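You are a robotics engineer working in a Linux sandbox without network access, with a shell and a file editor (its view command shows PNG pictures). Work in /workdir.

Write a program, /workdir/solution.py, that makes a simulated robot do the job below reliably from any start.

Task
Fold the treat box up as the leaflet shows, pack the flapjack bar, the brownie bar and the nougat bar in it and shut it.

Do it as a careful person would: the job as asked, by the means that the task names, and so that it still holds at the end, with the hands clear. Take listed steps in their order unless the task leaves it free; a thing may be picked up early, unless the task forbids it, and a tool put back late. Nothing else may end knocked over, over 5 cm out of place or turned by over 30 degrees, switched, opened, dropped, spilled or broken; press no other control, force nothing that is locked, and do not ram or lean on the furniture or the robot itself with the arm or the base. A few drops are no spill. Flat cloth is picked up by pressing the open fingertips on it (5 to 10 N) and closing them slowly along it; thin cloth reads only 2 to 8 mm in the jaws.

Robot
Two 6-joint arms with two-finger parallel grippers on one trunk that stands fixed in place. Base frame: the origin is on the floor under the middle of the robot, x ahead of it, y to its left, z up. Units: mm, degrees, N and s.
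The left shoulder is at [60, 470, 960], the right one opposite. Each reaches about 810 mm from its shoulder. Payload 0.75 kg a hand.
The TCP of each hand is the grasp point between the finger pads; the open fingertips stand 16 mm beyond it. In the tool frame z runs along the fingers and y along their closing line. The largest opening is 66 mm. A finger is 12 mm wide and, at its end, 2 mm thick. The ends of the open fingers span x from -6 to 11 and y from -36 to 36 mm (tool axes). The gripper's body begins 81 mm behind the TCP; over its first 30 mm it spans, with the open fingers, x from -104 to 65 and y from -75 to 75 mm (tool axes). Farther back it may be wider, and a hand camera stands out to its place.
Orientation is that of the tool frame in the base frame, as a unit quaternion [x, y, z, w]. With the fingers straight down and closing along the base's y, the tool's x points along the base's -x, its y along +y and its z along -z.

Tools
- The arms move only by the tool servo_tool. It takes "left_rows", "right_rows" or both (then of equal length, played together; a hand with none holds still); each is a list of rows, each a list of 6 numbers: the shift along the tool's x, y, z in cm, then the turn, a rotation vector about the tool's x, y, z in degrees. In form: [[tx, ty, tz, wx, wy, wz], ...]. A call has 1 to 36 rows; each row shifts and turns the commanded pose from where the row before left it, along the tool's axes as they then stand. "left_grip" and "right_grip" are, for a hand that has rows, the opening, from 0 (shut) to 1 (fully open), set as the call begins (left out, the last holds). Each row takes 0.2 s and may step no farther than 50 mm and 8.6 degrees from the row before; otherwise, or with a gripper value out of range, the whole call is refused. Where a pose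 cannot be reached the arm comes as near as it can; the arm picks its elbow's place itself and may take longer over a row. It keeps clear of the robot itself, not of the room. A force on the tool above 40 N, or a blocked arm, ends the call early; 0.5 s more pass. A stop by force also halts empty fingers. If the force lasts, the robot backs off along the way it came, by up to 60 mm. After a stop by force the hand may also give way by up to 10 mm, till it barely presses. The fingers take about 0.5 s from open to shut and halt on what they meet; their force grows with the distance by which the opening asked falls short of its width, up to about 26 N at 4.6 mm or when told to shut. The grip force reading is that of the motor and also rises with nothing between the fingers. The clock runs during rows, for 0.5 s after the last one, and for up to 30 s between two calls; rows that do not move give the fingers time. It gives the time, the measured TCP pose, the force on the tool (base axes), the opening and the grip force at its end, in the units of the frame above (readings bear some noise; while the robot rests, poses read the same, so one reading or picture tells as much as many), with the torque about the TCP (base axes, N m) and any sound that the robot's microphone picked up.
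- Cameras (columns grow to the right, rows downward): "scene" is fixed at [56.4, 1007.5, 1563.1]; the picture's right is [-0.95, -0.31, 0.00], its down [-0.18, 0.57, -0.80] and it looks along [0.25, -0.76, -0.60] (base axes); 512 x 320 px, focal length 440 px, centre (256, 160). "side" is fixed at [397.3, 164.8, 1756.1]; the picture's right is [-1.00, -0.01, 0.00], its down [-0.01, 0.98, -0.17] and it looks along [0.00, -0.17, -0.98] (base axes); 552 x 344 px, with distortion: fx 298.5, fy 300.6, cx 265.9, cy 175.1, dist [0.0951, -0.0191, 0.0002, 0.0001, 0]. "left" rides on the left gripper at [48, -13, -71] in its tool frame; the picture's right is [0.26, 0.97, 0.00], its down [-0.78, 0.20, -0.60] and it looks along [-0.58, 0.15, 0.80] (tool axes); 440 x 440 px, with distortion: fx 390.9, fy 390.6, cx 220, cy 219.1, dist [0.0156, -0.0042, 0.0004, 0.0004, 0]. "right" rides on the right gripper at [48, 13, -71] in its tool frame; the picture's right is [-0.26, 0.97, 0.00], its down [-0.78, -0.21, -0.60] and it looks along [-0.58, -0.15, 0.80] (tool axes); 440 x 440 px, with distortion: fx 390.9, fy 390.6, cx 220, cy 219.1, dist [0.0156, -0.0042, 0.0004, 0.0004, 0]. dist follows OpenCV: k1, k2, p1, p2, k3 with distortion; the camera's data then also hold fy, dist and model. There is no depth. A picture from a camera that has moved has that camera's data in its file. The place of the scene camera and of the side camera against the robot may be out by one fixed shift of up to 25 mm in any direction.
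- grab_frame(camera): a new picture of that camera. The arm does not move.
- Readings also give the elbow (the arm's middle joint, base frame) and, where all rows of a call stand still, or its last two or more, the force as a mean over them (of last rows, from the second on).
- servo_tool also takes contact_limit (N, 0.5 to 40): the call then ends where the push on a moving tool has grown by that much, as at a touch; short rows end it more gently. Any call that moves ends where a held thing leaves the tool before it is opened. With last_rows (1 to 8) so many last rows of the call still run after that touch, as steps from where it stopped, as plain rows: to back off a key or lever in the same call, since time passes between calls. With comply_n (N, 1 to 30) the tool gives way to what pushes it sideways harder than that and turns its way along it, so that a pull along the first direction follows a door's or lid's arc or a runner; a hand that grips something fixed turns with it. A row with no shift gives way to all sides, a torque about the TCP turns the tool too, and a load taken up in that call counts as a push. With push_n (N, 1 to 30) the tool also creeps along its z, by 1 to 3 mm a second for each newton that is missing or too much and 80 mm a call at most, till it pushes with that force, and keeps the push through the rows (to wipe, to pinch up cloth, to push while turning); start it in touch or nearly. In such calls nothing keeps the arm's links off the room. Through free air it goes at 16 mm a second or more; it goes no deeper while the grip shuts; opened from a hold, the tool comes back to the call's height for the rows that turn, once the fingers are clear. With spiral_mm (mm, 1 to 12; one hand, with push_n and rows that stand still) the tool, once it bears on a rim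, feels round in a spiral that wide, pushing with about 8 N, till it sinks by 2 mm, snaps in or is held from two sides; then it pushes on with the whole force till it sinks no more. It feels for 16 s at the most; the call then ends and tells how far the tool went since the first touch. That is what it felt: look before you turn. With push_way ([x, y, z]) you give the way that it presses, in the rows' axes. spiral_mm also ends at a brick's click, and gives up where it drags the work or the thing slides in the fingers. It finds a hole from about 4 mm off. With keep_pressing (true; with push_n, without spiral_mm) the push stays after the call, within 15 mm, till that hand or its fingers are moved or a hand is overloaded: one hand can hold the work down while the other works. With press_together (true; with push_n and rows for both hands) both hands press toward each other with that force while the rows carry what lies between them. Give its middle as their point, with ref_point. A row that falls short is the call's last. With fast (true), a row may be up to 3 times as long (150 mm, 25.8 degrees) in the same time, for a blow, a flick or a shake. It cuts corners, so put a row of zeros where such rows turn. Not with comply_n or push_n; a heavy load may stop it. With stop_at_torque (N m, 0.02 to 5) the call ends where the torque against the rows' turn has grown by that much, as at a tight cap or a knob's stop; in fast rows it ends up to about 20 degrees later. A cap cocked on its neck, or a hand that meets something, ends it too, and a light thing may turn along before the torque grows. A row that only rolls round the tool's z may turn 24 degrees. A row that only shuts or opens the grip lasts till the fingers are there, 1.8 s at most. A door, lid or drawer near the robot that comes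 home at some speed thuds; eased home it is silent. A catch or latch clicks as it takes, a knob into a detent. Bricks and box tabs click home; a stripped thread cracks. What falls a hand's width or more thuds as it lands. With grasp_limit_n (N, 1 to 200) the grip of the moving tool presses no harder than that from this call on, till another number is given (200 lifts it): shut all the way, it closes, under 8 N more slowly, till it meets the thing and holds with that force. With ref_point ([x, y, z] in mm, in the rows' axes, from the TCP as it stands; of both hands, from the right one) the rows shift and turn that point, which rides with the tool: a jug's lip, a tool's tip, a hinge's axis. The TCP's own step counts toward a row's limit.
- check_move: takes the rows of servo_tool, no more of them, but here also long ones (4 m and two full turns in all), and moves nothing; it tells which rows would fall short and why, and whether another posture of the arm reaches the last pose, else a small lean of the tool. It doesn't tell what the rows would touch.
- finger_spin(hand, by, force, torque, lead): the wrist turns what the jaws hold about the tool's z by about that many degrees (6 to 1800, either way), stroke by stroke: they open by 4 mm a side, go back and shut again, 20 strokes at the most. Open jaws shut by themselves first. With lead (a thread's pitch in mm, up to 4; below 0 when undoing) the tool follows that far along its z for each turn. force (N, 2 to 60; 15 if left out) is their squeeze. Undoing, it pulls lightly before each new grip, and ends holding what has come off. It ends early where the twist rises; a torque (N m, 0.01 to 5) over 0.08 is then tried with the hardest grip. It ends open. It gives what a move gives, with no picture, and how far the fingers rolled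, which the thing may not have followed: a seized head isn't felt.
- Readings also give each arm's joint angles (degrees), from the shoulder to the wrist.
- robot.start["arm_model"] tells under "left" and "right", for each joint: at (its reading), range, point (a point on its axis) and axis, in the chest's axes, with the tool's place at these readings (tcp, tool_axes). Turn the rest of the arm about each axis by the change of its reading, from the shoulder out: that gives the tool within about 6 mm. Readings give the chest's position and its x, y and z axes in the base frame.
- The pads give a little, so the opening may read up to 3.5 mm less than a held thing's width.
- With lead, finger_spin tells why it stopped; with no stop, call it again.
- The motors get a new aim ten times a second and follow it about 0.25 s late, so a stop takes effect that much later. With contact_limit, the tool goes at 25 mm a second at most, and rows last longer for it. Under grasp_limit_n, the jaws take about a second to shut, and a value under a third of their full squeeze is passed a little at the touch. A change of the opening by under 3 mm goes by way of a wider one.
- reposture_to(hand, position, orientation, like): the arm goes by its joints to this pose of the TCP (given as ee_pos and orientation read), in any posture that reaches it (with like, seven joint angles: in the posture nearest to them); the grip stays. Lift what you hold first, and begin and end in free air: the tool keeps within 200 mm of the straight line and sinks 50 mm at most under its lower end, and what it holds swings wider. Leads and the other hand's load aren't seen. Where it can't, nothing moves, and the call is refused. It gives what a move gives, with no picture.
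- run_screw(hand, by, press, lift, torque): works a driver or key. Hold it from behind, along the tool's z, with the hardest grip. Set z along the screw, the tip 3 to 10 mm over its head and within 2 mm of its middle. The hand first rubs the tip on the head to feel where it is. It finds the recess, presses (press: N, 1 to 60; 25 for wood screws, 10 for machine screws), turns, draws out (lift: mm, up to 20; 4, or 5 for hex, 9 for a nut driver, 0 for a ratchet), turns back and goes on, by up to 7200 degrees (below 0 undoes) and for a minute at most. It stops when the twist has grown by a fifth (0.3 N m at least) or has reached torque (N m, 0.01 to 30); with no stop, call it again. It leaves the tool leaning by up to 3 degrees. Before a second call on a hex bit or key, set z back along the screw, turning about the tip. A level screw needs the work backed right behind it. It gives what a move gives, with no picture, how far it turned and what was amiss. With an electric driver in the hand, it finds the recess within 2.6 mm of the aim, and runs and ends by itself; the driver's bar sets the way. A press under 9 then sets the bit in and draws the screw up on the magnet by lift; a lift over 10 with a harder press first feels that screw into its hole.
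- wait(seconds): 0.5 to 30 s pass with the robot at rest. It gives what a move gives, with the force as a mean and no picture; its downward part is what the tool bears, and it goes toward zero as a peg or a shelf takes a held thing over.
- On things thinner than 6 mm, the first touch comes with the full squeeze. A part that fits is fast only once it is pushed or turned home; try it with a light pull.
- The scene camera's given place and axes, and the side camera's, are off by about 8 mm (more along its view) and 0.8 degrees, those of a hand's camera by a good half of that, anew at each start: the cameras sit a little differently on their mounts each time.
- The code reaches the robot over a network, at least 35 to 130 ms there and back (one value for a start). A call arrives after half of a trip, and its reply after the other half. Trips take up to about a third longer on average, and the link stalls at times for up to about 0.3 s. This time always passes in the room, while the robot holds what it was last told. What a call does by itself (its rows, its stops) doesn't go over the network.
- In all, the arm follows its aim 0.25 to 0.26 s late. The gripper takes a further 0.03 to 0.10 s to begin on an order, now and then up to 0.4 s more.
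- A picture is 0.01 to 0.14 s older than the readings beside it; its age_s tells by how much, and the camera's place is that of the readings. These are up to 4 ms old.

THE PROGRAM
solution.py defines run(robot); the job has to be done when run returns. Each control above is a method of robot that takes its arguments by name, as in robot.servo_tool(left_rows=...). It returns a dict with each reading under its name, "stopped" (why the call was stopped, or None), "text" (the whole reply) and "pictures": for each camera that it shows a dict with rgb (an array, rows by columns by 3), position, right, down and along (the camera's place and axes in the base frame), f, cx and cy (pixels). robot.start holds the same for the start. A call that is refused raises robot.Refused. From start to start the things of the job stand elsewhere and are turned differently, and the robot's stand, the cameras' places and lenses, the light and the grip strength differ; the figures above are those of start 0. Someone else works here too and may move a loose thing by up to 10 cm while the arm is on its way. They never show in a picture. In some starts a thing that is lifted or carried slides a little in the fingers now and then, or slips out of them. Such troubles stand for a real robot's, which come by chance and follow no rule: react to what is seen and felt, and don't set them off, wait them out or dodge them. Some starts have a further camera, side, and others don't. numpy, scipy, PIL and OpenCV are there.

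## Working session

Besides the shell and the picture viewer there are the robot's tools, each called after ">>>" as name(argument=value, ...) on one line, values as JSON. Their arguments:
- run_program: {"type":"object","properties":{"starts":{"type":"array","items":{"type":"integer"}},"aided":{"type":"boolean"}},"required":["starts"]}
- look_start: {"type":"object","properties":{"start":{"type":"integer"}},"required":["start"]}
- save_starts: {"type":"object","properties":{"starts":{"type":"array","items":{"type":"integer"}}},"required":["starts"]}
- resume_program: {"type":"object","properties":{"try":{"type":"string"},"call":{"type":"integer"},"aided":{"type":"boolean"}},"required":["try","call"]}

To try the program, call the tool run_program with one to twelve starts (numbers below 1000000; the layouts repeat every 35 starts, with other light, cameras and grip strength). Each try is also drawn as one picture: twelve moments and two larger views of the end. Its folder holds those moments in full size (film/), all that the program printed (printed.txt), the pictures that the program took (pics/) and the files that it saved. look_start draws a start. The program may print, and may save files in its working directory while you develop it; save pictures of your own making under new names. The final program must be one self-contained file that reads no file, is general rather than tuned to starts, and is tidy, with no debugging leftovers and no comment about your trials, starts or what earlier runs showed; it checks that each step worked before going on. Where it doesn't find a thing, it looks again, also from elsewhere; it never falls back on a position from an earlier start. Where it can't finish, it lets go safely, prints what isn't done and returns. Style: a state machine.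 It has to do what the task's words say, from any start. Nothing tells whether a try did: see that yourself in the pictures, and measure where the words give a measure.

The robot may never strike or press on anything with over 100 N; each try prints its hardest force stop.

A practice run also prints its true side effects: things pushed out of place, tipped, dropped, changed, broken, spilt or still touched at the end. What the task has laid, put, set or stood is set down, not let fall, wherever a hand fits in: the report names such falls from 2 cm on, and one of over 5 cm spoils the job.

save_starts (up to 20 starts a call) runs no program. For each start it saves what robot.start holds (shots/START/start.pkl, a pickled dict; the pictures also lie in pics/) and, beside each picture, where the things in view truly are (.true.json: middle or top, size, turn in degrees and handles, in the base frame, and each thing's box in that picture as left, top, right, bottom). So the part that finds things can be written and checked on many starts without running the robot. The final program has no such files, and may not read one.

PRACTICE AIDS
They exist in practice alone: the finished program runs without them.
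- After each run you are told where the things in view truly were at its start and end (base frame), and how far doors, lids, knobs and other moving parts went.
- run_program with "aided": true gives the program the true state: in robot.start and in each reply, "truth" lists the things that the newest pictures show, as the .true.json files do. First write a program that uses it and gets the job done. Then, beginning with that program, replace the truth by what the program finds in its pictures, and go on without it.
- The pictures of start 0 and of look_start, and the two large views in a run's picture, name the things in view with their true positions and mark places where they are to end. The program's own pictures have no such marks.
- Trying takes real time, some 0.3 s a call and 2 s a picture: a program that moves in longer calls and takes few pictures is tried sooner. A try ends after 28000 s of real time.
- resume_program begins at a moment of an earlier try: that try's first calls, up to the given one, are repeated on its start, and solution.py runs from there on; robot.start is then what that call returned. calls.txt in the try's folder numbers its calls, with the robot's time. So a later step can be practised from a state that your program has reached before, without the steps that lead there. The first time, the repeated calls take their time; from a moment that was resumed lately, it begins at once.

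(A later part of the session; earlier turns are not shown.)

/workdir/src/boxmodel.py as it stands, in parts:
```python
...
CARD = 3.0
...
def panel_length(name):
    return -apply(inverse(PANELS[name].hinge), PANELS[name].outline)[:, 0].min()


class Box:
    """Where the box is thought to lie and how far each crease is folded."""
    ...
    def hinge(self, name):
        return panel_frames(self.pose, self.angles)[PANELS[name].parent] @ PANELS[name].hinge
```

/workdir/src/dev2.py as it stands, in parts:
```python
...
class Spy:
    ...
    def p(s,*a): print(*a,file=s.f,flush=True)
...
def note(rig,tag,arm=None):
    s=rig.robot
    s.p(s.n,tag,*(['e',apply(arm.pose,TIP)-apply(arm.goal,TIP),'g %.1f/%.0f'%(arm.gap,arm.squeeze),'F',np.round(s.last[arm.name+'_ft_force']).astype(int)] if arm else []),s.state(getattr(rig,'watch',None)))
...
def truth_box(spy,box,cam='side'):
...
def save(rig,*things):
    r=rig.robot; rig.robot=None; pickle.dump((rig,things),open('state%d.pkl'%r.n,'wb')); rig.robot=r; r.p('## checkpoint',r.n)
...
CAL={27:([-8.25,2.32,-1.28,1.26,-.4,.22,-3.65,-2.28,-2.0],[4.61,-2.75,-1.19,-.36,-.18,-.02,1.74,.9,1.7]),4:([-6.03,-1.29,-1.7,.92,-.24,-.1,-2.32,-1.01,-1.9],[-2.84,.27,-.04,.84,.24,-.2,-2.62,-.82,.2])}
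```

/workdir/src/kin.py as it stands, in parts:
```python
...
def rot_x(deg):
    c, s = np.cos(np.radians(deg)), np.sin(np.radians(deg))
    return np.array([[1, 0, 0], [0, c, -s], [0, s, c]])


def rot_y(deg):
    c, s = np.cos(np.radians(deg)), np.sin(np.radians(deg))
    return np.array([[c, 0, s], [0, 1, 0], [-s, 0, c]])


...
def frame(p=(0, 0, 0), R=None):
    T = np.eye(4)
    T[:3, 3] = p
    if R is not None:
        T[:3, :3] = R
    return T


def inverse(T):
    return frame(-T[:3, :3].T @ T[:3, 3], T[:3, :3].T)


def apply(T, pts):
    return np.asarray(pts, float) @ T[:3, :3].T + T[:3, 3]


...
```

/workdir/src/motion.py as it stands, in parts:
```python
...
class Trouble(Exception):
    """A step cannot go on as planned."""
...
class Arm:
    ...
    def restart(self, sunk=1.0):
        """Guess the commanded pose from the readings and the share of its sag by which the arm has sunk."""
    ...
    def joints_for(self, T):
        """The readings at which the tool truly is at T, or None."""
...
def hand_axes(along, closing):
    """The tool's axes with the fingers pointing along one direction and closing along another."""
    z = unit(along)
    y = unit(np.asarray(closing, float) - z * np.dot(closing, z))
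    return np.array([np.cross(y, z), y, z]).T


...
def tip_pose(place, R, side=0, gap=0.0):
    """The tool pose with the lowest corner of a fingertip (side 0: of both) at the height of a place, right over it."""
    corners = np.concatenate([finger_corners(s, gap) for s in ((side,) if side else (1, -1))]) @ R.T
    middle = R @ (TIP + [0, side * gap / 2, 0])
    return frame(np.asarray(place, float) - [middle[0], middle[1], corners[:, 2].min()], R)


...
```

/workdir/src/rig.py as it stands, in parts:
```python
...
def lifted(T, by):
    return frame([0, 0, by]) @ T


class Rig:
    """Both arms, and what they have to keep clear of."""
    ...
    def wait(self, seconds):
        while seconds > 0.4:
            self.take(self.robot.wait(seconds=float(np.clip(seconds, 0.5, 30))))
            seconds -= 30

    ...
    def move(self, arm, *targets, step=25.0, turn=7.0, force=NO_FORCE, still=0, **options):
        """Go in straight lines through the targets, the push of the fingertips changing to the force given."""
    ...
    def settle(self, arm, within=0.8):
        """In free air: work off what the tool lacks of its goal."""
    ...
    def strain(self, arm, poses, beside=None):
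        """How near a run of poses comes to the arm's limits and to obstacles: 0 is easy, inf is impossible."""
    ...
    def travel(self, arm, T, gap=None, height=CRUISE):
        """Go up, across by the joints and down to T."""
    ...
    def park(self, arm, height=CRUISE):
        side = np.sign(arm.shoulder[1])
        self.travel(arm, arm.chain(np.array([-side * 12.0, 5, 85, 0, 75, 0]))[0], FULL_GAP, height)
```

View /workdir/tmp/a.png

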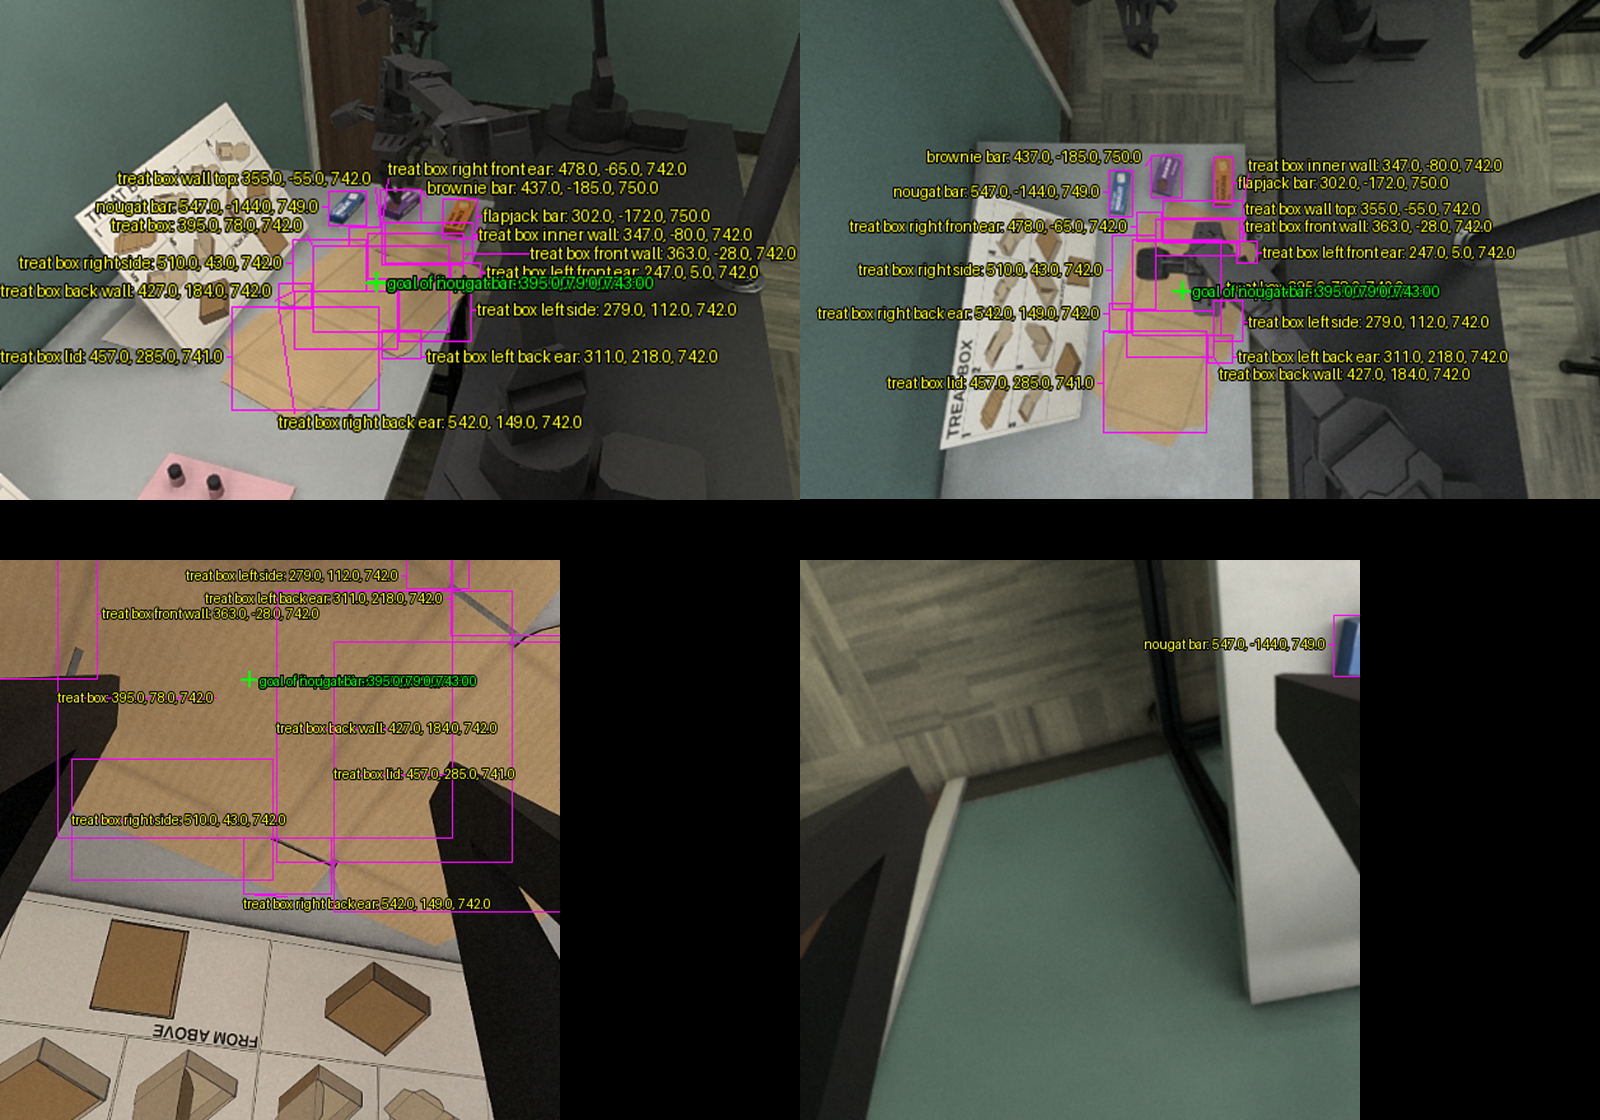

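```bash
cd /workdir; cat > src/fold.py <<'EOF'
from rig import *

# ---------------------------------------------------------------- folding a crease with one hand

PRESS = (0.0, 0.0, -25.0)
LEVEL = -2.4                # the lean with one fingertip on the card and the other on the table
MOST_LEAN = 50.0


class Crease:
    """A hand astride a crease that lies on the table.

    One fingertip (the anchor) presses on the card beside the crease. The other takes the panel
    along as the hand leans over the anchor and closes.
    """

    def __init__(self, arm, hinge, length, along, side, tilts):
        self.arm, self.length, self.side, self.tilts, self.along = arm, length, side, tilts, along
        self.hinge = hinge @ frame([0, along, 0])

    def pose(self, anchor, lean, gap, height=0.0):
        tilt = np.interp(lean, [10, MOST_LEAN], self.tilts)
        R = rot_y(lean) @ rot_x(tilt) @ hand_axes([0, 0, -1], [self.side, 0, 0])
        return self.hinge @ tip_pose([anchor, 0, CARD / 2 + height], R, self.side, gap)

    def anchor_now(self):
        return apply(inverse(self.hinge) @ self.arm.pose, TIP + [0, self.side * self.arm.gap / 2, 0])

    def lean_now(self):
        across = self.side * (inverse(self.hinge) @ self.arm.pose)[:3, 1]
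        return np.degrees(np.arctan2(-across[2], across[0]))

    def seen_from_anchor(self, anchor, lean, angle):
        """For points on the panel's outer face: how far across the jaws and how far up the fingers they lie."""
        face = np.c_[-np.linspace(0, self.length, 50), np.zeros(50), np.full(50, -CARD / 2)] @ rot_y(angle).T
        local = (face - [anchor, 0, CARD / 2 + 2.5 * np.sin(np.radians(max(lean, 0)))]) @ rot_y(lean)
        return -local[:, 0], local[:, 2]

    def gap_for(self, anchor, lean, angle):
        across, depth = self.seen_from_anchor(anchor, lean, angle)
        return (across - 0.096 * depth)[depth >= min(0, depth.max())].max()

    def lean_for(self, anchor, angle, depth):
        """The lean at which the panel's edge lies so far up the fingers."""
        across, height = [v[-1] for v in self.seen_from_anchor(anchor, 0, angle)]
        return np.degrees(np.arccos(np.clip(depth / np.hypot(across, height), -1, 1)) - np.arctan2(across, height))


def choose_crease(rig, hinge, length, spots, anchor, leans):
    """The arm, the spot along the hinge and the tilt of the hand that suit best."""
    tilts = (0, 10, -10, 20, -20, 30, -30)
    options = sorted(product(tilts, tilts, spots, rig.arms, (1, -1)), key=lambda o: o[0] ** 2 + (o[1] - o[0]) ** 2)
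    best, least = None, np.inf
    for first, last, along, arm, side in options:
        cost = (first ** 2 + (last - first) ** 2) / 600
        if cost >= least:
            break
        crease = Crease(arm, hinge, length, along, side, (first, last))
        cost += rig.strain(arm, [crease.pose(anchor, lean, 60 - 0.8 * lean) for lean in leans])
        if cost < least:
            cost += abs(arm.joints_for(crease.pose(anchor, 0, 60))[5]) / 2000 + abs(along) / 2000
        if cost < least:
            best, least = crease, cost
    if best is None:
        raise Trouble('no hand can get astride the crease')
    return best


def peel(rig, crease, hold=5.0):
    """Raise a panel that lies flat: one fingertip presses beside the crease, the other rubs up its edge."""
    arm, length = crease.arm, crease.length
    anchor = FULL_GAP - length - 4.0
    rig.travel(arm, crease.pose(anchor, LEVEL, FULL_GAP, 10), FULL_GAP)
    rig.settle(arm)
    rig.move(arm, crease.pose(anchor, LEVEL, FULL_GAP), step=5)
    rig.move(arm, force=PRESS)
    level = LEVEL - np.clip(crease.lean_now() - LEVEL, -1.5, 1.5)
    rig.note('pressed lean %.1f' % crease.lean_now(), arm)
    rig.move(arm, crease.pose(anchor, level, FULL_GAP), force=PRESS)
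    rig.move(arm, crease.pose(anchor, level, FULL_GAP - 5), force=PRESS, gap=length + 2, grasp_limit_n=15, still=4)
    rig.note('shut lean %.1f' % crease.lean_now(), arm)
    leans = level + np.r_[0.3, 0.6, 1, 1.4, 1.8, 2.3, 3, 4, np.arange(6, 34, 3)]
    turned = np.radians(leans - level)
    gaps = anchor * np.cos(turned) + np.sqrt(length ** 2 - (anchor * np.sin(turned)) ** 2) - 2.0
    if rig.move(arm, *[crease.pose(anchor, a, g) for a, g in zip(leans, gaps)], force=PRESS):
        rig.note('peeled %.1f' % gaps[-1], arm)
        rig.wait(hold)
    rig.note('held', arm)
    rig.move(arm, arm.goal @ frame([0, -3 * crease.side, 0]), force=(0, 0, -8), gap=arm.gap + 7, grasp_limit_n=200)
    rig.move(arm, lifted(arm.goal, 3), lifted(arm.goal, 25) @ frame([0, 0, -35]))
    rig.note('released', arm)


def plan_stroke(crease, angle, top):
    """Where the anchor goes, and the stages (panel's angle, lean, gap) that take the panel as near to the top as may be."""
    anchor = min(FULL_GAP - 5.0 - crease.length * np.cos(np.radians(min(angle, 90))), 38)
    depth = min(max(crease.length - 0.7 * anchor - 10, 16), crease.seen_from_anchor(anchor, 0, angle)[1][-1])
    lean = max(crease.lean_for(anchor, angle, depth + 3), 0)
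    while lean > 1 and crease.gap_for(anchor, lean, angle) > FULL_GAP - 5:
        lean -= 1
    stages = [(angle, lean, min(crease.gap_for(anchor, lean, angle) + 8, FULL_GAP))]
    for a in np.linspace(angle, top, int((top - angle) / 18) + 2)[1:]:
        wanted = crease.lean_for(anchor, a, depth)
        lean = np.clip(wanted, lean, min(lean + 16, MOST_LEAN))
        wedged = a - lean < 48
        if wedged and wanted > MOST_LEAN + 6:
            break
        stages.append((a, lean, crease.gap_for(anchor, lean, a) - 2.5 * wedged))
    return anchor, stages


def overfold(rig, crease, angle, top, hold):
    """Fold a panel that stands at some angle on to a greater one, and hold it there so that the crease sets."""
    arm = crease.arm
    anchor, stages = plan_stroke(crease, angle, top)
    begin = crease.pose(anchor, *stages[0][1:])
    rig.travel(arm, begin @ frame([0, 0, -50]), stages[0][2])
    rig.settle(arm)
    rig.move(arm, begin, step=12)
    rig.move(arm, force=PRESS)
    rig.note('pressed c %.0f lean %.0f' % (anchor, stages[0][1]), arm)
    for a, lean, gap in stages[1:]:
        rig.move(arm, crease.pose(anchor, lean, gap), force=PRESS, gap=gap, turn=4, grasp_limit_n=14 if a - lean < 48 else 200)
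        rig.note('to %.0f lean %.0f gap %.1f' % (a, lean, gap), arm)
    rig.wait(hold if stages[-1][0] > top - 1 else 3)
    rig.note('held', arm)
    for a, lean, gap in stages[-2::-1]:
        rig.move(arm, crease.pose(anchor, lean, min(gap + 4, FULL_GAP)), force=(0, 0, -10), gap=gap + 4, turn=5, grasp_limit_n=200)
        if a < 0.5 * stages[-1][0]:
            break
    rig.move(arm, arm.goal, arm.goal @ frame([0, 0, -50]))
    rig.note('released', arm)
EOF
cat > solution.py <<'EOF'
import sys; sys.path.insert(0,'/workdir/src')
from fold import *
from dev2 import *
def run(robot):
    spy=Spy(robot); rig=Rig(spy); box=Box(); truth_box(spy,box,None)
    s=27 if box.place[0]>440 else 4
    for a,c in zip(rig.arms,CAL[s]): a.errors[:9]=c; a.restart()
    for a in rig.arms: rig.park(a)
    old=None
    for name,spots,want,top,hold in [('left side',(0,60,-60),82,135,15),('right side',(0,60,-60),82,135,15),('left lid wing',(0,),92,160,10),('right lid wing',(0,30),92,160,10),('lid flap',(0,50,-50),95,160,15)]:
        rig.watch=[name]
        for k in range(5):
            truth_box(spy,box); a=box.angles[name]
            if a>=want: break
            c=choose_crease(rig,box.hinge(name),panel_length(name),spots,*((15,(0,30)) if a<9 else (30,(0,25,50))))
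            if old is not None and c.arm is not old: rig.park(old)
            old=c.arm
            spy.p('==',name,c.arm.name,c.along,c.side,c.tilts)
            if a<9: peel(rig,c)
            else: overfold(rig,c,a,top,hold)
        save(rig,box)
EOF
```

```text
(no output)
```

>>> run_program(starts=[4,27], aided=true)

```text
start 4: the program ran to its end; ended at 663 s after 360 calls; force stops 1, the hardest at 42 N; side effects: none; picture: runs/019_start4/film.png
truly, at the start (base frame, mm): treat box middle [401.0, 48.0, 741.0], turned 4.0 degrees; flapjack bar middle [337.0, -173.0, 752.0], turned 42.0 degrees; treat box inside top [401.0, 50.0, 743.0], turned 4.0 degrees; brownie bar middle [468.0, -188.0, 752.0], turned 67.0 degrees; nougat bar middle [657.0, -158.0, 749.0], turned 159.0 degrees; treat box left side middle [280.0, 40.0, 741.0], turned to 0.0 degrees (shut 90.0, open 0.0); treat box left back ear middle [273.0, 150.0, 741.0], turned to 0.0 degrees (shut 90.0, open 0.0); treat box back wall middle [394.0, 159.0, 741.0], turned to 0.0 degrees (shut 90.0, open 0.0); treat box inner wall middle [412.0, -116.0, 741.0], turned to -0.0 degrees (shut 90.0, open 0.0); treat box front wall middle [408.0, -62.0, 742.0], turned to 0.0 degrees (shut 90.0, open 0.0); treat box left front ear middle [288.0, -72.0, 741.0], turned to -0.0 degrees (shut 90.0, open 0.0); treat box wall top middle [410.0, -90.0, 742.0], turned to -0.0 degrees (shut 90.0, open 0.0); treat box left lid wing middle [276.0, 260.0, 741.0], turned to 0.0 degrees (shut 90.0, open 0.0); treat box lid middle [386.0, 264.0, 741.0], turned to 0.0 degrees (shut 90.0, open 0.0); treat box right side middle [521.0, 56.0, 741.0], turned to -0.0 degrees (shut 90.0, open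 0.0); treat box right back ear middle [514.0, 166.0, 741.0], turned to 0.0 degrees (shut 90.0, open 0.0)
truly, at the end (base frame, mm): treat box middle [387.0, 33.0, 742.0], turned 13.0 degrees; flapjack bar middle [350.0, -194.0, 752.0], turned 24.0 degrees; treat box inside top [387.0, 35.0, 743.0], turned 13.0 degrees; brownie bar middle [474.0, -201.0, 750.0], turned 59.0 degrees; nougat bar middle [657.0, -158.0, 749.0], turned 159.0 degrees; treat box lid flap middle [314.0, 342.0, 742.0], turned to 0.8 degrees (shut 90.0, open 0.0); treat box lid middle [337.0, 244.0, 741.0], turned to 0.0 degrees (shut 90.0, open 0.0); treat box right lid wing middle [439.0, 271.0, 755.0], turned to 44.9 degrees (shut 90.0, open 0.0); treat box left lid wing middle [249.0, 226.0, 760.0], turned to 94.3 degrees (shut 90.0, open 0.0); treat box back wall middle [362.0, 141.0, 742.0], turned to -0.0 degrees (shut 90.0, open 0.0); treat box right back ear middle [460.0, 164.0, 765.0], turned to -1.0 degrees (shut 90.0, open 0.0); treat box left back ear middle [264.0, 117.0, 765.0], turned to -0.6 degrees (shut 90.0, open 0.0); treat box right side middle [485.0, 56.0, 765.0], turned to 79.5 degrees (shut 90.0, open 0.0); thumb screw middle [465.0, 565.0, 763.0], turned 90.0 degrees; treat box left side middle [289.0, 10.0, 765.0], turned to 79.9 degrees (shut 90.0, open 0.0); thumb screw middle [525.0, 565.0, 763.0], turned 90.0 degrees
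truly, parts that move: treat box left side turns from 90 (shut) to 0 (open) degrees: 0 at the start, 0 to 136.6 on the way, 79.9 at the end; treat box left back ear turns from 90 (shut) to 0 (open) degrees: 0 at the start, -4.3 to 0.1 on the way, -0.6 at the end; treat box back wall turns from 90 (shut) to 0 (open) degrees: 0 at the start, -0.6 to 0.4 on the way, -0 at the end; treat box inner wall turns from 90 (shut) to 0 (open) degrees: -0 at the start, -0.1 to -0 on the way, -0 at the end; treat box front wall turns from 90 (shut) to 0 (open) degrees: 0 at the start, 0 to 0.1 on the way, 0 at the end; treat box left front ear turns from 90 (shut) to 0 (open) degrees: -0 at the start, -4.3 to -0 on the way, -0.6 at the end; treat box wall top turns from 90 (shut) to 0 (open) degrees: -0 at the start, -0.1 to -0 on the way, -0 at the end; treat box left lid wing turns from 90 (shut) to 0 (open) degrees: 0 at the start, 0 to 159.9 on the way, 94.3 at the end

start 27: the program crashed; ended at 169 s after 86 calls; force stops 1, the hardest at 40 N; side effects: none; picture: runs/019_start27/film.png
truly, at the start (base frame, mm): treat box middle [447.0, 51.0, 741.0], turned 0.0 degrees; flapjack bar middle [320.0, -190.0, 750.0], turned -71.0 degrees; treat box inside top [447.0, 52.0, 743.0], turned 0.0 degrees; brownie bar middle [450.0, -221.0, 750.0], turned -124.0 degrees; nougat bar middle [565.0, -273.0, 749.0], turned -108.0 degrees; treat box left side middle [326.0, 51.0, 741.0], turned to 0.0 degrees (shut 90.0, open 0.0); treat box left front ear middle [325.0, -61.0, 741.0], turned to -0.0 degrees (shut 90.0, open 0.0); treat box front wall middle [446.0, -60.0, 741.0], turned to -0.0 degrees (shut 90.0, open 0.0); treat box wall top middle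 [446.0, -88.0, 741.0], turned to -0.0 degrees (shut 90.0, open 0.0); treat box left back ear middle [327.0, 161.0, 741.0], turned to 0.0 degrees (shut 90.0, open 0.0); treat box inner wall middle [446.0, -114.0, 741.0], turned to 0.0 degrees (shut 90.0, open 0.0); treat box back wall middle [447.0, 161.0, 741.0], turned to -0.0 degrees (shut 90.0, open 0.0); treat box right side middle [567.0, 50.0, 741.0], turned to 0.0 degrees (shut 90.0, open 0.0); treat box right front ear middle [566.0, -63.0, 741.0], turned to -0.0 degrees (shut 90.0, open 0.0); treat box left lid wing middle [337.0, 271.0, 741.0], turned to 0.0 degrees (shut 90.0, open 0.0); treat box right back ear middle [568.0, 160.0, 741.0], turned to 0.0 degrees (shut 90.0, open 0.0)
truly, at the end (base frame, mm): treat box middle [477.0, 42.0, 741.0], turned 1.0 degrees; flapjack bar middle [320.0, -190.0, 750.0], turned -71.0 degrees; treat box inside top [477.0, 44.0, 743.0], turned 1.0 degrees; brownie bar middle [450.0, -221.0, 750.0], turned -124.0 degrees; nougat bar middle [565.0, -273.0, 749.0], turned -108.0 degrees; treat box left back ear middle [374.0, 150.0, 765.0], turned to -1.3 degrees (shut 90.0, open 0.0); treat box back wall middle [475.0, 153.0, 741.0], turned to -0.0 degrees (shut 90.0, open 0.0); treat box left side middle [376.0, 40.0, 765.0], turned to 79.4 degrees (shut 90.0, open 0.0); treat box left lid wing middle [363.0, 260.0, 742.0], turned to 0.1 degrees (shut 90.0, open 0.0); treat box lid middle [473.0, 258.0, 741.0], turned to 0.0 degrees (shut 90.0, open 0.0); treat box right back ear middle [596.0, 155.0, 742.0], turned to 0.2 degrees (shut 90.0, open 0.0); treat box left front ear middle [378.0, -72.0, 765.0], turned to -1.1 degrees (shut 90.0, open 0.0); treat box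 right side middle [598.0, 45.0, 742.0], turned to 0.4 degrees (shut 90.0, open 0.0); treat box front wall middle [479.0, -69.0, 742.0], turned to 0.4 degrees (shut 90.0, open 0.0); treat box right lid wing middle [584.0, 264.0, 742.0], turned to 0.0 degrees (shut 90.0, open 0.0); treat box lid flap middle [471.0, 359.0, 741.0], turned to 0.0 degrees (shut 90.0, open 0.0)
truly, parts that move: treat box left side turns from 90 (shut) to 0 (open) degrees: 0 at the start, 0 to 135 on the way, 79.4 at the end; treat box left front ear turns from 90 (shut) to 0 (open) degrees: -0 at the start, -2.6 to -0 on the way, -1.1 at the end; treat box front wall turns from 90 (shut) to 0 (open) degrees: -0 at the start, -0 to 0.6 on the way, 0.4 at the end; treat box wall top turns from 90 (shut) to 0 (open) degrees: -0 at the start, -0.1 to -0 on the way, -0.1 at the end; treat box left back ear turns from 90 (shut) to 0 (open) degrees: 0 at the start, -2.6 to 0.1 on the way, -1.3 at the end; treat box inner wall turns from 90 (shut) to 0 (open) degrees: 0 at the start, 0 to 0 on the way, -0 at the end; treat box back wall turns from 90 (shut) to 0 (open) degrees: -0 at the start, -0 to 0.4 on the way, -0 at the end; treat box right side turns from 90 (shut) to 0 (open) degrees: 0 at the start, 0 to 0.4 on the way, 0.4 at the end
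Traceback (most recent call last):
  File "solution.py", line 15, in run
    c=choose_crease(rig,box.hinge(name),panel_length(name),spots,*((15,(0,30)) if a<9 else (30,(0,25,50))))
  File "/workdir/src/fold.py", line 65, in choose_crease
    raise Trouble('no hand can get astride the crease')
motion.Trouble: no hand can get astride the crease
```

```bash
cd /workdir; cat runs/019_start4/out.txt | sed 's/  */ /g'; grep -E "==|released|!!|##" runs/019_start27/out.txt | sed 's/  */ /g'
```

```text
== left side left 0 1 (0, 0)
9 pressed lean -2.5 e [-0.1 -0.6 -0.2] g 65.7/0 F [-1 2 22] [401, 48] 4 L=0
11 shut lean -2.3 e [-0.8 -0.5 -0.4] g 60.4/13 F [-3 2 22] [400, 48] 4 L=0
12 peeled 57.2 e [-0.4 -1.5 -3. ] g 48.2/0 F [-6 6 19] [400, 48] 4 L=8
13 held e [-0.2 -1.5 -3. ] g 48.2/0 F [-5 3 19] [401, 48] 4 L=8
15 released e [-0.9 -1. -0.4] g 55.4/0 F [-1 0 -4] [400, 48] 4 L=8
== left side left 0 1 (0, 0)
22 pressed lean -2.7 e [ 0.3 -2.3 -0.3] g 65.7/0 F [ 3 -5 23] [400, 48] 4 L=8
24 shut lean -2.4 e [-0.3 -2.1 -0.2] g 60.1/13 F [-3 4 19] [399, 48] 4 L=8
25 peeled 57.2 e [-1.9 -2.5 -2. ] g 52.1/3 F [-7 8 21] [401, 49] 4 L=47
26 held e [-1.9 -2.7 -1.8] g 52.1/3 F [-6 7 21] [401, 48] 4 L=48
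28 released e [-0.5 -0.9 -0.5] g 59.1/0 F [-2 1 -4] [401, 49] 4 L=24
== left side left 60 1 (0, -10)
35 pressed c 17 lean 0 e [ 0.5 0.6 -0.6] g 65.7/0 F [ 0 -1 25] [401, 49] 4 L=24
36 to 40 lean 12 gap 55.3 e [-1.9 0.1 -0.5] g 58.1/10 F [-6 8 23] [401, 49] 4 L=37
37 to 56 lean 23 gap 52.0 e [-1.5 -0.4 -0.1] g 54.5/5 F [-6 7 24] [401, 49] 4 L=54
38 to 71 lean 35 gap 47.8 e [-3.2 -1.9 -1. ] g 45.5/0 F [-7 3 22] [401, 48] 4 L=30
39 to 87 lean 47 gap 42.9 e [-2.1 -2.1 -1.6] g 39.6/0 F [-9 6 23] [401, 48] 4 L=30
40 to 103 lean 50 gap 36.1 e [-2.4 -2.1 -1.7] g 32.7/0 F [-9 7 25] [401, 48] 4 L=30
41 to 119 lean 50 gap 24.0 e [-4.5 -1.7 -1.8] g 20.5/0 F [-11 8 24] [401, 48] 4 L=30
42 to 135 lean 50 gap 11.1 e [-5.5 -1.4 -1.6] g 8.2/0 F [-12 8 25] [401, 48] 4 L=30
43 held e [-4.4 -2.1 -1.2] g 8.2/0 F [-7 5 23] [402, 47] 4 L=30
49 released e [-0.4 -0.8 -1. ] g 55.8/0 F [-1 1 -5] [406, 45] 4 L=28
== left side left 60 1 (0, -10)
54 pressed c 19 lean 0 e [ 0.6 -0.3 -0.5] g 65.7/0 F [ 0 -2 28] [406, 45] 4 L=28
55 to 46 lean 12 gap 54.3 e [-1.1 -0.7 -0.6] g 55.8/6 F [-7 8 24] [406, 45] 4 L=47
56 to 64 lean 25 gap 49.8 e [-2.3 -1.7 -0.2] g 52.1/8 F [-5 6 26] [406, 45] 4 L=62
57 to 82 lean 38 gap 44.2 e [-3.6 -2.6 -0.3] g 45.9/5 F [-9 7 26] [406, 45] 4 L=78
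 !! 58 ['stopped in row 2 (left hand): the held thing left the tool; the commanded pose is now the measured one']
58 to 99 lean 50 gap 39.9 e [0. 0. 0.] g 39.9/0 F [ 5 -4 3] [415, 43] 2 L=68
59 to 117 lean 50 gap 26.7 e [-1.2 -6.7 7.6] g 29.7/10 F [-8 6 28] [417, 41] 3 L=94
60 to 135 lean 50 gap 12.2 e [ 3. -1.8 -1.1] g 10.6/0 F [-8 5 22] [416, 41] 3 L=128
61 held e [ 3.3 -2. -1.2] g 10.6/0 F [-4 2 20] [417, 41] 3 L=128
66 released e [ 0.8 -1.3 3.4] g 53.8/0 F [ 0 -1 -4] [418, 41] 3 L=76
== left side left 60 1 (-10, -20)
74 pressed c 38 lean 20 e [ 2. 0.9 -1.2] g 64.4/0 F [ 2 -1 24] [418, 41] 3 L=76
75 to 91 lean 35 gap 56.4 e [ 1. 1. -1.4] g 54.1/0 F [-8 6 25] [417, 41] 3 L=95
76 to 105 lean 42 gap 47.6 e [ 0.1 0.8 -1.6] g 44.9/0 F [-10 7 25] [416, 41] 3 L=109
77 to 120 lean 48 gap 37.7 e [-1.2 0.7 -1.4] g 34.6/0 F [-11 9 25] [416, 41] 3 L=123
78 to 135 lean 50 gap 26.0 e [-3.2 0.9 -1. ] g 23.8/0 F [-12 10 28] [416, 41] 3 L=136
79 held e [-2.1 0. -1.1] g 23.8/0 F [-7 6 26] [417, 40] 3 L=137
84 released e [ 0.6 1.1 -0.4] g 65.3/0 F [-2 1 -4] [421, 39] 2 L=81
## checkpoint 84
== right side left -60 -1 (10, 10)
91 pressed lean -2.3 e [-0.8 0.4 0.6] g 65.7/1 F [ 0 0 26] [421, 39] 2 R=0
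93 shut lean -2.2 e [0.9 0.5 0.6] g 62.7/12 F [ 6 -3 16] [422, 40] 2 R=0
94 peeled 57.2 e [-0.7 3.4 -2.8] g 48.2/0 F [ 8 -6 14] [419, 40] 3 R=8
95 held e [-1.2 3.6 -2.7] g 48.2/0 F [ 3 -3 14] [419, 40] 3 R=8
97 released e [-0.9 2.4 -4.5] g 55.1/0 F [ 6 -6 -4] [420, 40] 3 R=8
== right side left -60 -1 (10, 10)
104 pressed lean -2.7 e [-0.4 0.6 0.3] g 65.3/0 F [-10 6 23] [420, 40] 3 R=8
106 shut lean -2.2 e [1.1 1. 0.3] g 60.7/13 F [10 -6 13] [421, 40] 3 R=8
107 peeled 57.2 e [ 0.4 4.8 -2.2] g 51.2/1 F [10 -8 11] [416, 41] 4 R=45
108 held e [-0. 5.2 -2.2] g 50.8/2 F [ 7 -5 12] [416, 41] 4 R=45
110 released e [2.1 1. 1.2] g 57.8/0 F [ 8 -7 -5] [416, 40] 4 R=22
== right side left -60 -1 (10, 10)
117 pressed c 16 lean 0 e [2.9 0.3 0.1] g 66.0/0 F [ 8 -4 23] [416, 40] 4 R=22
118 to 38 lean 12 gap 55.5 e [1.1 3.6 0.2] g 57.1/5 F [ 8 -6 11] [412, 42] 5 R=28
119 to 54 lean 24 gap 52.4 e [ 1.2 5. -0.1] g 54.5/3 F [ 9 -7 14] [411, 42] 5 R=41
120 to 70 lean 36 gap 48.2 e [ 2.6 6.3 -0.1] g 48.8/3 F [ 7 -6 13] [409, 42] 5 R=52
121 to 87 lean 49 gap 43.4 e [5.4 7.4 0.3] g 44.2/6 F [ 3 1 24] [406, 42] 6 R=58
122 to 103 lean 50 gap 36.1 e [7.5 7.4 4.3] g 41.9/17 F [ 1 3 26] [406, 42] 6 R=61
123 to 119 lean 50 gap 23.8 e [11.6 7.7 9.2] g 41.2/31 F [ 2 3 30] [406, 42] 6 R=61
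124 to 135 lean 50 gap 10.7 e [15.6 7.7 14.7] g 40.9/29 F [ 4 1 31] [406, 42] 6 R=62
125 held e [15.3 7.6 15. ] g 40.3/28 F [ 3 2 33] [405, 41] 6 R=62
131 released e [ 0.9 2.6 -0.4] g 56.4/0 F [ 8 -6 -4] [404, 40] 6 R=35
== right side left -60 -1 (0, 0)
139 pressed c 22 lean 0 e [ 1.3 -0.9 0.1] g 65.7/0 F [-2 2 24] [404, 40] 6 R=35
140 to 52 lean 13 gap 54.2 e [ 2.5 0. -0.1] g 54.8/0 F [10 -9 14] [404, 40] 6 R=51
141 to 68 lean 23 gap 49.3 e [ 3.3 1.1 -0.1] g 49.2/0 F [ 9 -9 14] [403, 41] 6 R=66
142 to 85 lean 34 gap 45.7 e [ 3.8 2.4 -1. ] g 44.6/0 F [ 9 -7 13] [402, 41] 6 R=78
143 to 102 lean 45 gap 38.6 e [ 7.6 5. -0.6] g 37.3/0 F [ 6 -4 21] [395, 39] 8 R=80
 !! 144 ['stopped in row 2 (left hand): the held thing left the tool; the commanded pose is now the measured one']
144 to 118 lean 50 gap 28.0 e [0. 0. 0.] g 28.1/0 F [ 0 -1 3] [395, 39] 8 R=102
145 to 135 lean 50 gap 14.3 e [ 2.3 3.3 -0.5] g 13.2/0 F [ 2 1 22] [399, 41] 7 R=129
146 held e [ 2.2 3.1 -0.7] g 12.5/0 F [ 1 1 22] [399, 41] 7 R=129
152 released e [-0. -1.6 1.2] g 58.4/0 F [10 -9 -3] [397, 40] 8 R=75
== right side left -60 -1 (0, 0)
160 pressed c 38 lean 19 e [ 2. -2.6 -0.5] g 65.0/0 F [-3 2 20] [398, 40] 8 R=75
161 to 90 lean 35 gap 56.7 e [ 2.9 -0.9 -0.9] g 55.8/0 F [ 8 -8 10] [398, 41] 8 R=90
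162 to 105 lean 42 gap 47.8 e [ 3.6 0.6 -0.9] g 46.2/0 F [ 4 -3 20] [398, 41] 8 R=105
163 to 120 lean 48 gap 37.8 e [ 4.4 0.7 -1.2] g 35.6/0 F [ 3 -2 22] [398, 41] 8 R=121
164 to 135 lean 50 gap 26.0 e [ 6.1 1.8 -0.8] g 24.1/0 F [ 5 -3 20] [398, 41] 8 R=135
165 held e [ 5.6 2.1 -1.3] g 24.1/0 F [ 4 -2 20] [398, 41] 8 R=135
170 released e [ 1. -1.2 -0.9] g 66.0/0 F [ 8 -8 -3] [395, 41] 8 R=80
## checkpoint 170
== left lid wing left 0 1 (0, 0)
174 pressed lean -2.5 e [-0.7 0.5 -0.6] g 66.0/0 F [-1 1 24] [395, 41] 8 LW=0
176 shut lean -2.0 e [-1.1 0.4 -0.6] g 60.7/13 F [-5 3 24] [395, 40] 8 LW=1
177 peeled 54.7 e [-4.3 -0.7 -1.9] g 50.2/9 F [-11 5 25] [396, 40] 8 LW=46
178 held e [-2.2 -0.5 -4.3] g 39.9/0 F [-6 2 18] [396, 40] 8 LW=19
180 released e [ 0.8 -1.4 0.9] g 46.9/0 F [-1 1 -5] [397, 40] 8 LW=19
== left lid wing left 0 1 (0, 0)
187 pressed c 23 lean 0 e [-0.8 1. -0.6] g 65.7/0 F [ 2 0 24] [397, 40] 8 LW=19
188 to 37 lean 11 gap 55.6 e [-2.3 0.5 -0.7] g 57.8/6 F [-8 6 27] [396, 40] 8 LW=37
189 to 54 lean 22 gap 51.8 e [-1.9 0.2 -0.2] g 53.5/2 F [-9 7 27] [396, 40] 8 LW=56
190 to 72 lean 33 gap 46.6 e [-2.4 0. -0.5] g 47.9/1 F [-9 6 30] [396, 40] 8 LW=73
 !! 191 ['stopped in row 3 (left hand): the held thing left the tool; the commanded pose is now the measured one']
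191 to 90 lean 44 gap 40.2 e [0. 0. 0.] g 41.6/0 F [0 0 0] [396, 40] 8 LW=45
192 to 107 lean 50 gap 34.0 e [-0.6 -1.1 -1.6] g 30.7/0 F [-8 4 23] [396, 40] 8 LW=45
193 to 125 lean 50 gap 22.4 e [-1.9 -1. -1.4] g 19.5/0 F [-10 4 25] [396, 40] 8 LW=45
194 to 142 lean 50 gap 12.8 e [-2.4 -0.8 -1.8] g 9.6/0 F [-11 4 24] [396, 40] 8 LW=45
195 to 160 lean 50 gap 6.3 e [-3.9 -1.2 0.2] g 7.6/0 F [-11 5 28] [396, 40] 8 LW=45
196 held e [-3.6 -1. 0.1] g 7.9/0 F [-8 2 26] [396, 40] 8 LW=45
202 released e [0.9 0. 1.9] g 50.8/0 F [-2 0 -4] [397, 40] 7 LW=45
== left lid wing left 0 1 (0, 0)
210 pressed c 33 lean 2 e [ 0.6 0.9 -0.8] g 65.7/0 F [-1 1 23] [397, 40] 7 LW=45
211 to 61 lean 17 gap 56.3 e [ 0.2 0.1 -0.8] g 55.8/0 F [-8 5 24] [397, 40] 8 LW=69
212 to 78 lean 25 gap 52.4 e [ 0.4 -0.1 -1. ] g 51.5/0 F [-8 5 24] [397, 40] 8 LW=82
213 to 94 lean 32 gap 44.8 e [-0.4 -0.4 -1.4] g 42.9/0 F [-10 4 25] [397, 40] 8 LW=98
214 to 111 lean 39 gap 36.0 e [-1.4 -0.9 -1.4] g 34.0/0 F [-10 6 26] [397, 40] 8 LW=114
215 to 127 lean 44 gap 26.0 e [-3.6 -1.1 -1.3] g 23.8/0 F [-12 5 27] [397, 40] 8 LW=129
216 to 144 lean 44 gap 18.4 e [-4.9 -1.5 -1.3] g 16.2/0 F [-13 4 27] [397, 40] 8 LW=144
217 to 160 lean 44 gap 10.2 e [-7.5 -1.9 -0.6] g 10.2/0 F [-15 5 29] [397, 40] 8 LW=156
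218 held e [-7. -2.1 -0.3] g 10.2/0 F [-13 5 29] [397, 40] 7 LW=156
224 released e [ 1.7 -0.9 0.8] g 56.4/0 F [ 0 1 -4] [403, 38] 6 LW=92
== left lid wing left 0 1 (0, 0)
228 pressed c 38 lean 25 e [ 0.8 0.2 -1.1] g 54.8/0 F [ 1 1 24] [403, 38] 6 LW=92
229 to 109 lean 34 gap 40.5 e [-3.9 -0.1 -1. ] g 38.3/0 F [-13 5 26] [402, 38] 7 LW=110
230 to 126 lean 37 gap 30.6 e [-4.8 -0.1 -1.5] g 27.7/0 F [-13 5 26] [402, 38] 7 LW=128
231 to 143 lean 37 gap 22.8 e [-6.6 -0.8 -1.2] g 19.8/0 F [-14 5 27] [402, 38] 7 LW=143
232 to 160 lean 37 gap 13.7 e [-8.4 -1. -1.2] g 11.2/0 F [-14 6 26] [403, 38] 7 LW=160
233 held e [-7.9 -1.2 -1.1] g 11.6/0 F [-12 6 28] [403, 38] 7 LW=160
238 released e [ 0.7 -1.8 1.3] g 61.1/0 F [-1 0 -4] [411, 37] 6 LW=95
## checkpoint 239
== right lid wing left 30 -1 (0, 0)
247 pressed lean -2.5 e [-0.2 1.5 0.4] g 65.3/0 F [-5 3 26] [411, 37] 6 RW=1
249 shut lean -2.0 e [1.9 1.3 0.7] g 61.4/13 F [ 8 -3 13] [412, 37] 6 RW=2
250 peeled 54.7 e [-0.9 2.7 -4. ] g 40.9/0 F [ 8 -4 8] [410, 37] 6 RW=1
251 held e [-1.6 2.6 -4. ] g 40.9/0 F [ 7 -4 9] [410, 37] 6 RW=1
253 released e [2.4 0.6 0.8] g 47.9/0 F [ 6 -4 -5] [408, 37] 7 RW=1
== right lid wing left 30 -1 (0, 0)
260 pressed lean -2.3 e [ 2. -1.1 0.2] g 65.7/0 F [ 0 0 21] [408, 37] 7 RW=1
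262 shut lean -2.2 e [ 1.2 -0.8 0.2] g 59.1/12 F [10 -4 11] [409, 37] 7 RW=1
263 peeled 54.7 e [-2.5 1.6 -4.3] g 41.2/0 F [ 8 -6 7] [406, 38] 7 RW=1
264 held e [-3.1 1.6 -4.1] g 40.9/0 F [ 7 -4 7] [406, 38] 7 RW=1
266 released e [0.8 0.1 1.4] g 47.9/0 F [ 6 -4 -4] [405, 38] 8 RW=1
== right lid wing left 30 -1 (0, 0)
272 pressed lean -2.4 e [ 2.4 -0.4 -0. ] g 65.7/0 F [-2 1 25] [405, 38] 8 RW=1
274 shut lean -2.5 e [2.2 0. 0.1] g 58.4/12 F [ 8 -4 13] [405, 38] 8 RW=1
275 peeled 54.7 e [-0.5 2.2 -4.1] g 40.9/0 F [ 7 -2 8] [403, 39] 9 RW=4
276 held e [-0.8 2.4 -4.1] g 40.6/0 F [ 6 -3 10] [403, 39] 9 RW=4
278 released e [ 2.6 -0. 0. ] g 47.5/0 F [ 5 -4 -4] [402, 39] 9 RW=4
== right lid wing left 30 -1 (0, 0)
284 pressed lean -2.4 e [-0.1 0.5 -0. ] g 65.3/1 F [-1 1 24] [402, 39] 9 RW=4
286 shut lean -2.0 e [1.9 1.3 0.4] g 53.5/9 F [ 7 -3 10] [401, 38] 9 RW=6
287 peeled 54.7 e [-0.5 4.4 -3.7] g 43.2/2 F [ 7 -4 8] [397, 38] 11 RW=44
288 held e [-0.9 4.3 -3.8] g 43.2/2 F [ 7 -3 9] [397, 38] 11 RW=44
290 released e [1.4 0.7 0.9] g 50.2/0 F [ 5 -4 -4] [395, 38] 11 RW=22
== right lid wing left 30 -1 (0, 0)
294 pressed c 24 lean 0 e [ 0.6 -0.1 0. ] g 65.7/0 F [ 2 0 25] [395, 38] 11 RW=22
295 to 39 lean 11 gap 55.4 e [ 1.4 0.5 -0.3] g 57.4/5 F [ 9 -4 12] [395, 38] 11 RW=37
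296 to 56 lean 21 gap 51.4 e [ 1.6 1.5 -0.6] g 51.2/0 F [ 9 -4 10] [394, 38] 11 RW=52
297 to 74 lean 32 gap 46.1 e [ 2.2 2.2 -0.8] g 45.5/0 F [ 8 -4 9] [393, 37] 12 RW=64
298 to 91 lean 42 gap 42.1 e [ 2.7 2.4 -0.8] g 41.2/0 F [ 2 1 25] [392, 37] 12 RW=77
 !! 299 ['stopped in row 2 (left hand): the held thing left the tool; the commanded pose is now the measured one']
299 to 108 lean 50 gap 33.9 e [0. 0. 0.] g 34.3/1 F [0 0 0] [387, 35] 14 RW=72
300 to 125 lean 50 gap 22.5 e [9. 3.9 8.4] g 26.1/13 F [ 5 3 27] [388, 35] 13 RW=79
301 to 143 lean 50 gap 13.1 e [11.9 4.7 13. ] g 24.4/28 F [ 3 4 34] [388, 35] 13 RW=80
302 to 160 lean 50 gap 6.7 e [13.4 4.9 15.5] g 24.1/27 F [ 2 5 38] [388, 35] 13 RW=81
303 held e [13.4 4. 16.3] g 27.4/9 F [-1 1 3] [386, 34] 14 RW=64
309 released e [23.5 -2.5 44.9] g 50.5/0 F [ 5 -5 -4] [387, 33] 13 RW=45
## checkpoint 309
== lid flap left 0 -1 (0, 0)
314 pressed lean -5.2 e [18.4 -3.7 19. ] g 65.3/0 F [ 1 -1 2] [387, 33] 13 flap=1
316 shut lean -3.7 e [19.5 -4.7 19.3] g 41.6/0 F [-3 0 1] [387, 33] 13 flap=1
317 peeled 54.5 e [23.2 -8.4 18.2] g 41.6/0 F [-4 4 2] [387, 33] 13 flap=1
318 held e [24.3 -9.3 18.2] g 41.6/0 F [-4 2 2] [387, 33] 13 flap=1
320 released e [20.8 -4.5 30.9] g 48.8/0 F [ 0 1 -4] [387, 33] 13 flap=1
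== lid flap left 0 -1 (0, 0)
324 pressed lean -5.2 e [19.3 -3.5 19.3] g 65.7/0 F [ 2 -1 4] [387, 33] 13 flap=1
326 shut lean -3.5 e [19.5 -3.2 19.8] g 41.9/0 F [-4 3 1] [387, 33] 13 flap=1
327 peeled 54.5 e [23.3 -7.8 18.2] g 41.9/0 F [-4 5 2] [387, 33] 13 flap=1
328 held e [24.1 -8.8 18.1] g 41.9/0 F [-3 4 2] [387, 33] 13 flap=1
330 released e [20.1 -4.5 31. ] g 48.8/0 F [ 0 1 -4] [387, 33] 13 flap=1
== lid flap left 0 -1 (0, 0)
334 pressed lean -5.3 e [18.5 -3.8 19.4] g 66.0/0 F [ 1 -1 2] [387, 33] 13 flap=1
336 shut lean -3.5 e [19.7 -2.9 19.3] g 41.9/0 F [-5 3 2] [387, 33] 13 flap=1
337 peeled 54.5 e [23.1 -8. 18.4] g 41.9/0 F [-4 5 2] [387, 33] 13 flap=1
338 held e [24.8 -9.1 18.8] g 41.9/0 F [-4 3 2] [387, 33] 13 flap=1
340 released e [21.2 -4.4 31.5] g 48.8/0 F [ 0 1 -5] [387, 33] 13 flap=1
== lid flap left 0 -1 (0, 0)
344 pressed lean -5.4 e [18.5 -4. 19.5] g 66.0/0 F [ 0 -2 3] [387, 33] 13 flap=1
346 shut lean -3.8 e [20.5 -4.4 19.7] g 41.9/0 F [-1 0 0] [387, 33] 13 flap=1
347 peeled 54.5 e [23.6 -8.2 18.3] g 41.9/0 F [-4 6 2] [387, 33] 13 flap=1
348 held e [24. -8.7 18.5] g 41.9/0 F [-4 4 1] [387, 33] 13 flap=1
350 released e [21.2 -4. 32.2] g 48.8/0 F [-1 1 -5] [387, 33] 13 flap=1
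== lid flap left 0 -1 (0, 0)
354 pressed lean -5.6 e [18.5 -3.7 19.3] g 66.0/0 F [ 1 -1 3] [387, 33] 13 flap=1
356 shut lean -3.8 e [20.7 -4. 19.7] g 41.9/0 F [-2 0 1] [387, 33] 13 flap=1
357 peeled 54.5 e [23.8 -8. 18.9] g 41.9/0 F [-5 4 2] [387, 33] 13 flap=1
358 held e [24.7 -8.9 19.1] g 41.9/0 F [-4 4 2] [387, 33] 13 flap=1
360 released e [21.5 -4.3 31.2] g 48.8/0 F [ 0 0 -5] [387, 33] 13 flap=1
## checkpoint 360
== left side left 60 1 (0, 0)
15 released e [-2.1 -0.8 -3.3] g 55.1/0 F [-1 1 -4] [447, 50] 0 L=12
== left side left 60 1 (-10, -30)
29 released e [-0.4 0.3 1.2] g 60.5/0 F [-2 1 -4] [446, 52] -1 L=26
== left side left 60 -1 (-10, -20)
 !! 39 ['stopped in row 3 (left hand): the held thing left the tool; the commanded pose is now the measured one']
 !! 40 ['stopped in row 3 (left hand): the held thing left the tool; the commanded pose is now the measured one']
 !! 42 ['stopped in row 1 (left hand): the force on the tool passed its limit at 40 N (the readings are from after the stop); the commanded pose is now the measured one']
49 released e [ 0.2 -0.3 7.3] g 55.6/0 F [-1 0 -5] [467, 46] 1 L=35
== left side left 60 -1 (-20, -30)
67 released e [ 0.3 -1. -3.2] g 58.0/0 F [ 6 -5 -4] [472, 45] 1 L=75
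== left side left 60 -1 (-20, -30)
85 released e [-0.1 1.3 1.5] g 66.1/0 F [ 1 -1 -4] [477, 42] 1 L=79
## checkpoint 85
```

```bash
cd /workdir; sed -n 26,30p runs/019_start4/calls.txt | cut -c1-100; cat > solution.py <<'EOF'
import sys; sys.path.insert(0,'/workdir/src')
from fold import *
from dev2 import *
def run(robot):
    spy=Spy(robot); rig=Rig(spy); box=Box()
    for a,c in zip(rig.arms,CAL[4]): a.errors[:9]=c; a.restart()
    name='left side'; rig.watch=[name]; truth_box(spy,box); a=box.angles[name]
    c=choose_crease(rig,box.hinge(name),panel_length(name),(0,),15,(0,30)); arm=c.arm
    anchor=17; P=(0,0,-28)
    rig.travel(arm,c.pose(anchor,0,66,50),66); rig.travel(arm,c.pose(anchor,0,66,30),66); rig.settle(arm)
    rig.move(arm,c.pose(anchor,0,66),step=10); rig.move(arm,force=P); rig.note('pressed',arm)
    for lim in (12,18,26):
        rig.move(arm,c.pose(anchor,0,arm.gap-4),force=P,gap=25,grasp_limit_n=lim,still=3); rig.note('lim %d c %.1f'%(lim,c.anchor_now()[0]),arm)
        for k in range(3):
            rig.wait(2); rig.note('c %.1f'%c.anchor_now()[0],arm)
EOF
```

```text
26 48.8 s wait
27 50.0 s servo_tool
28 51.4 s servo_tool
29 51.5 s grab_frame
30 54.6 s servo_tool
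```

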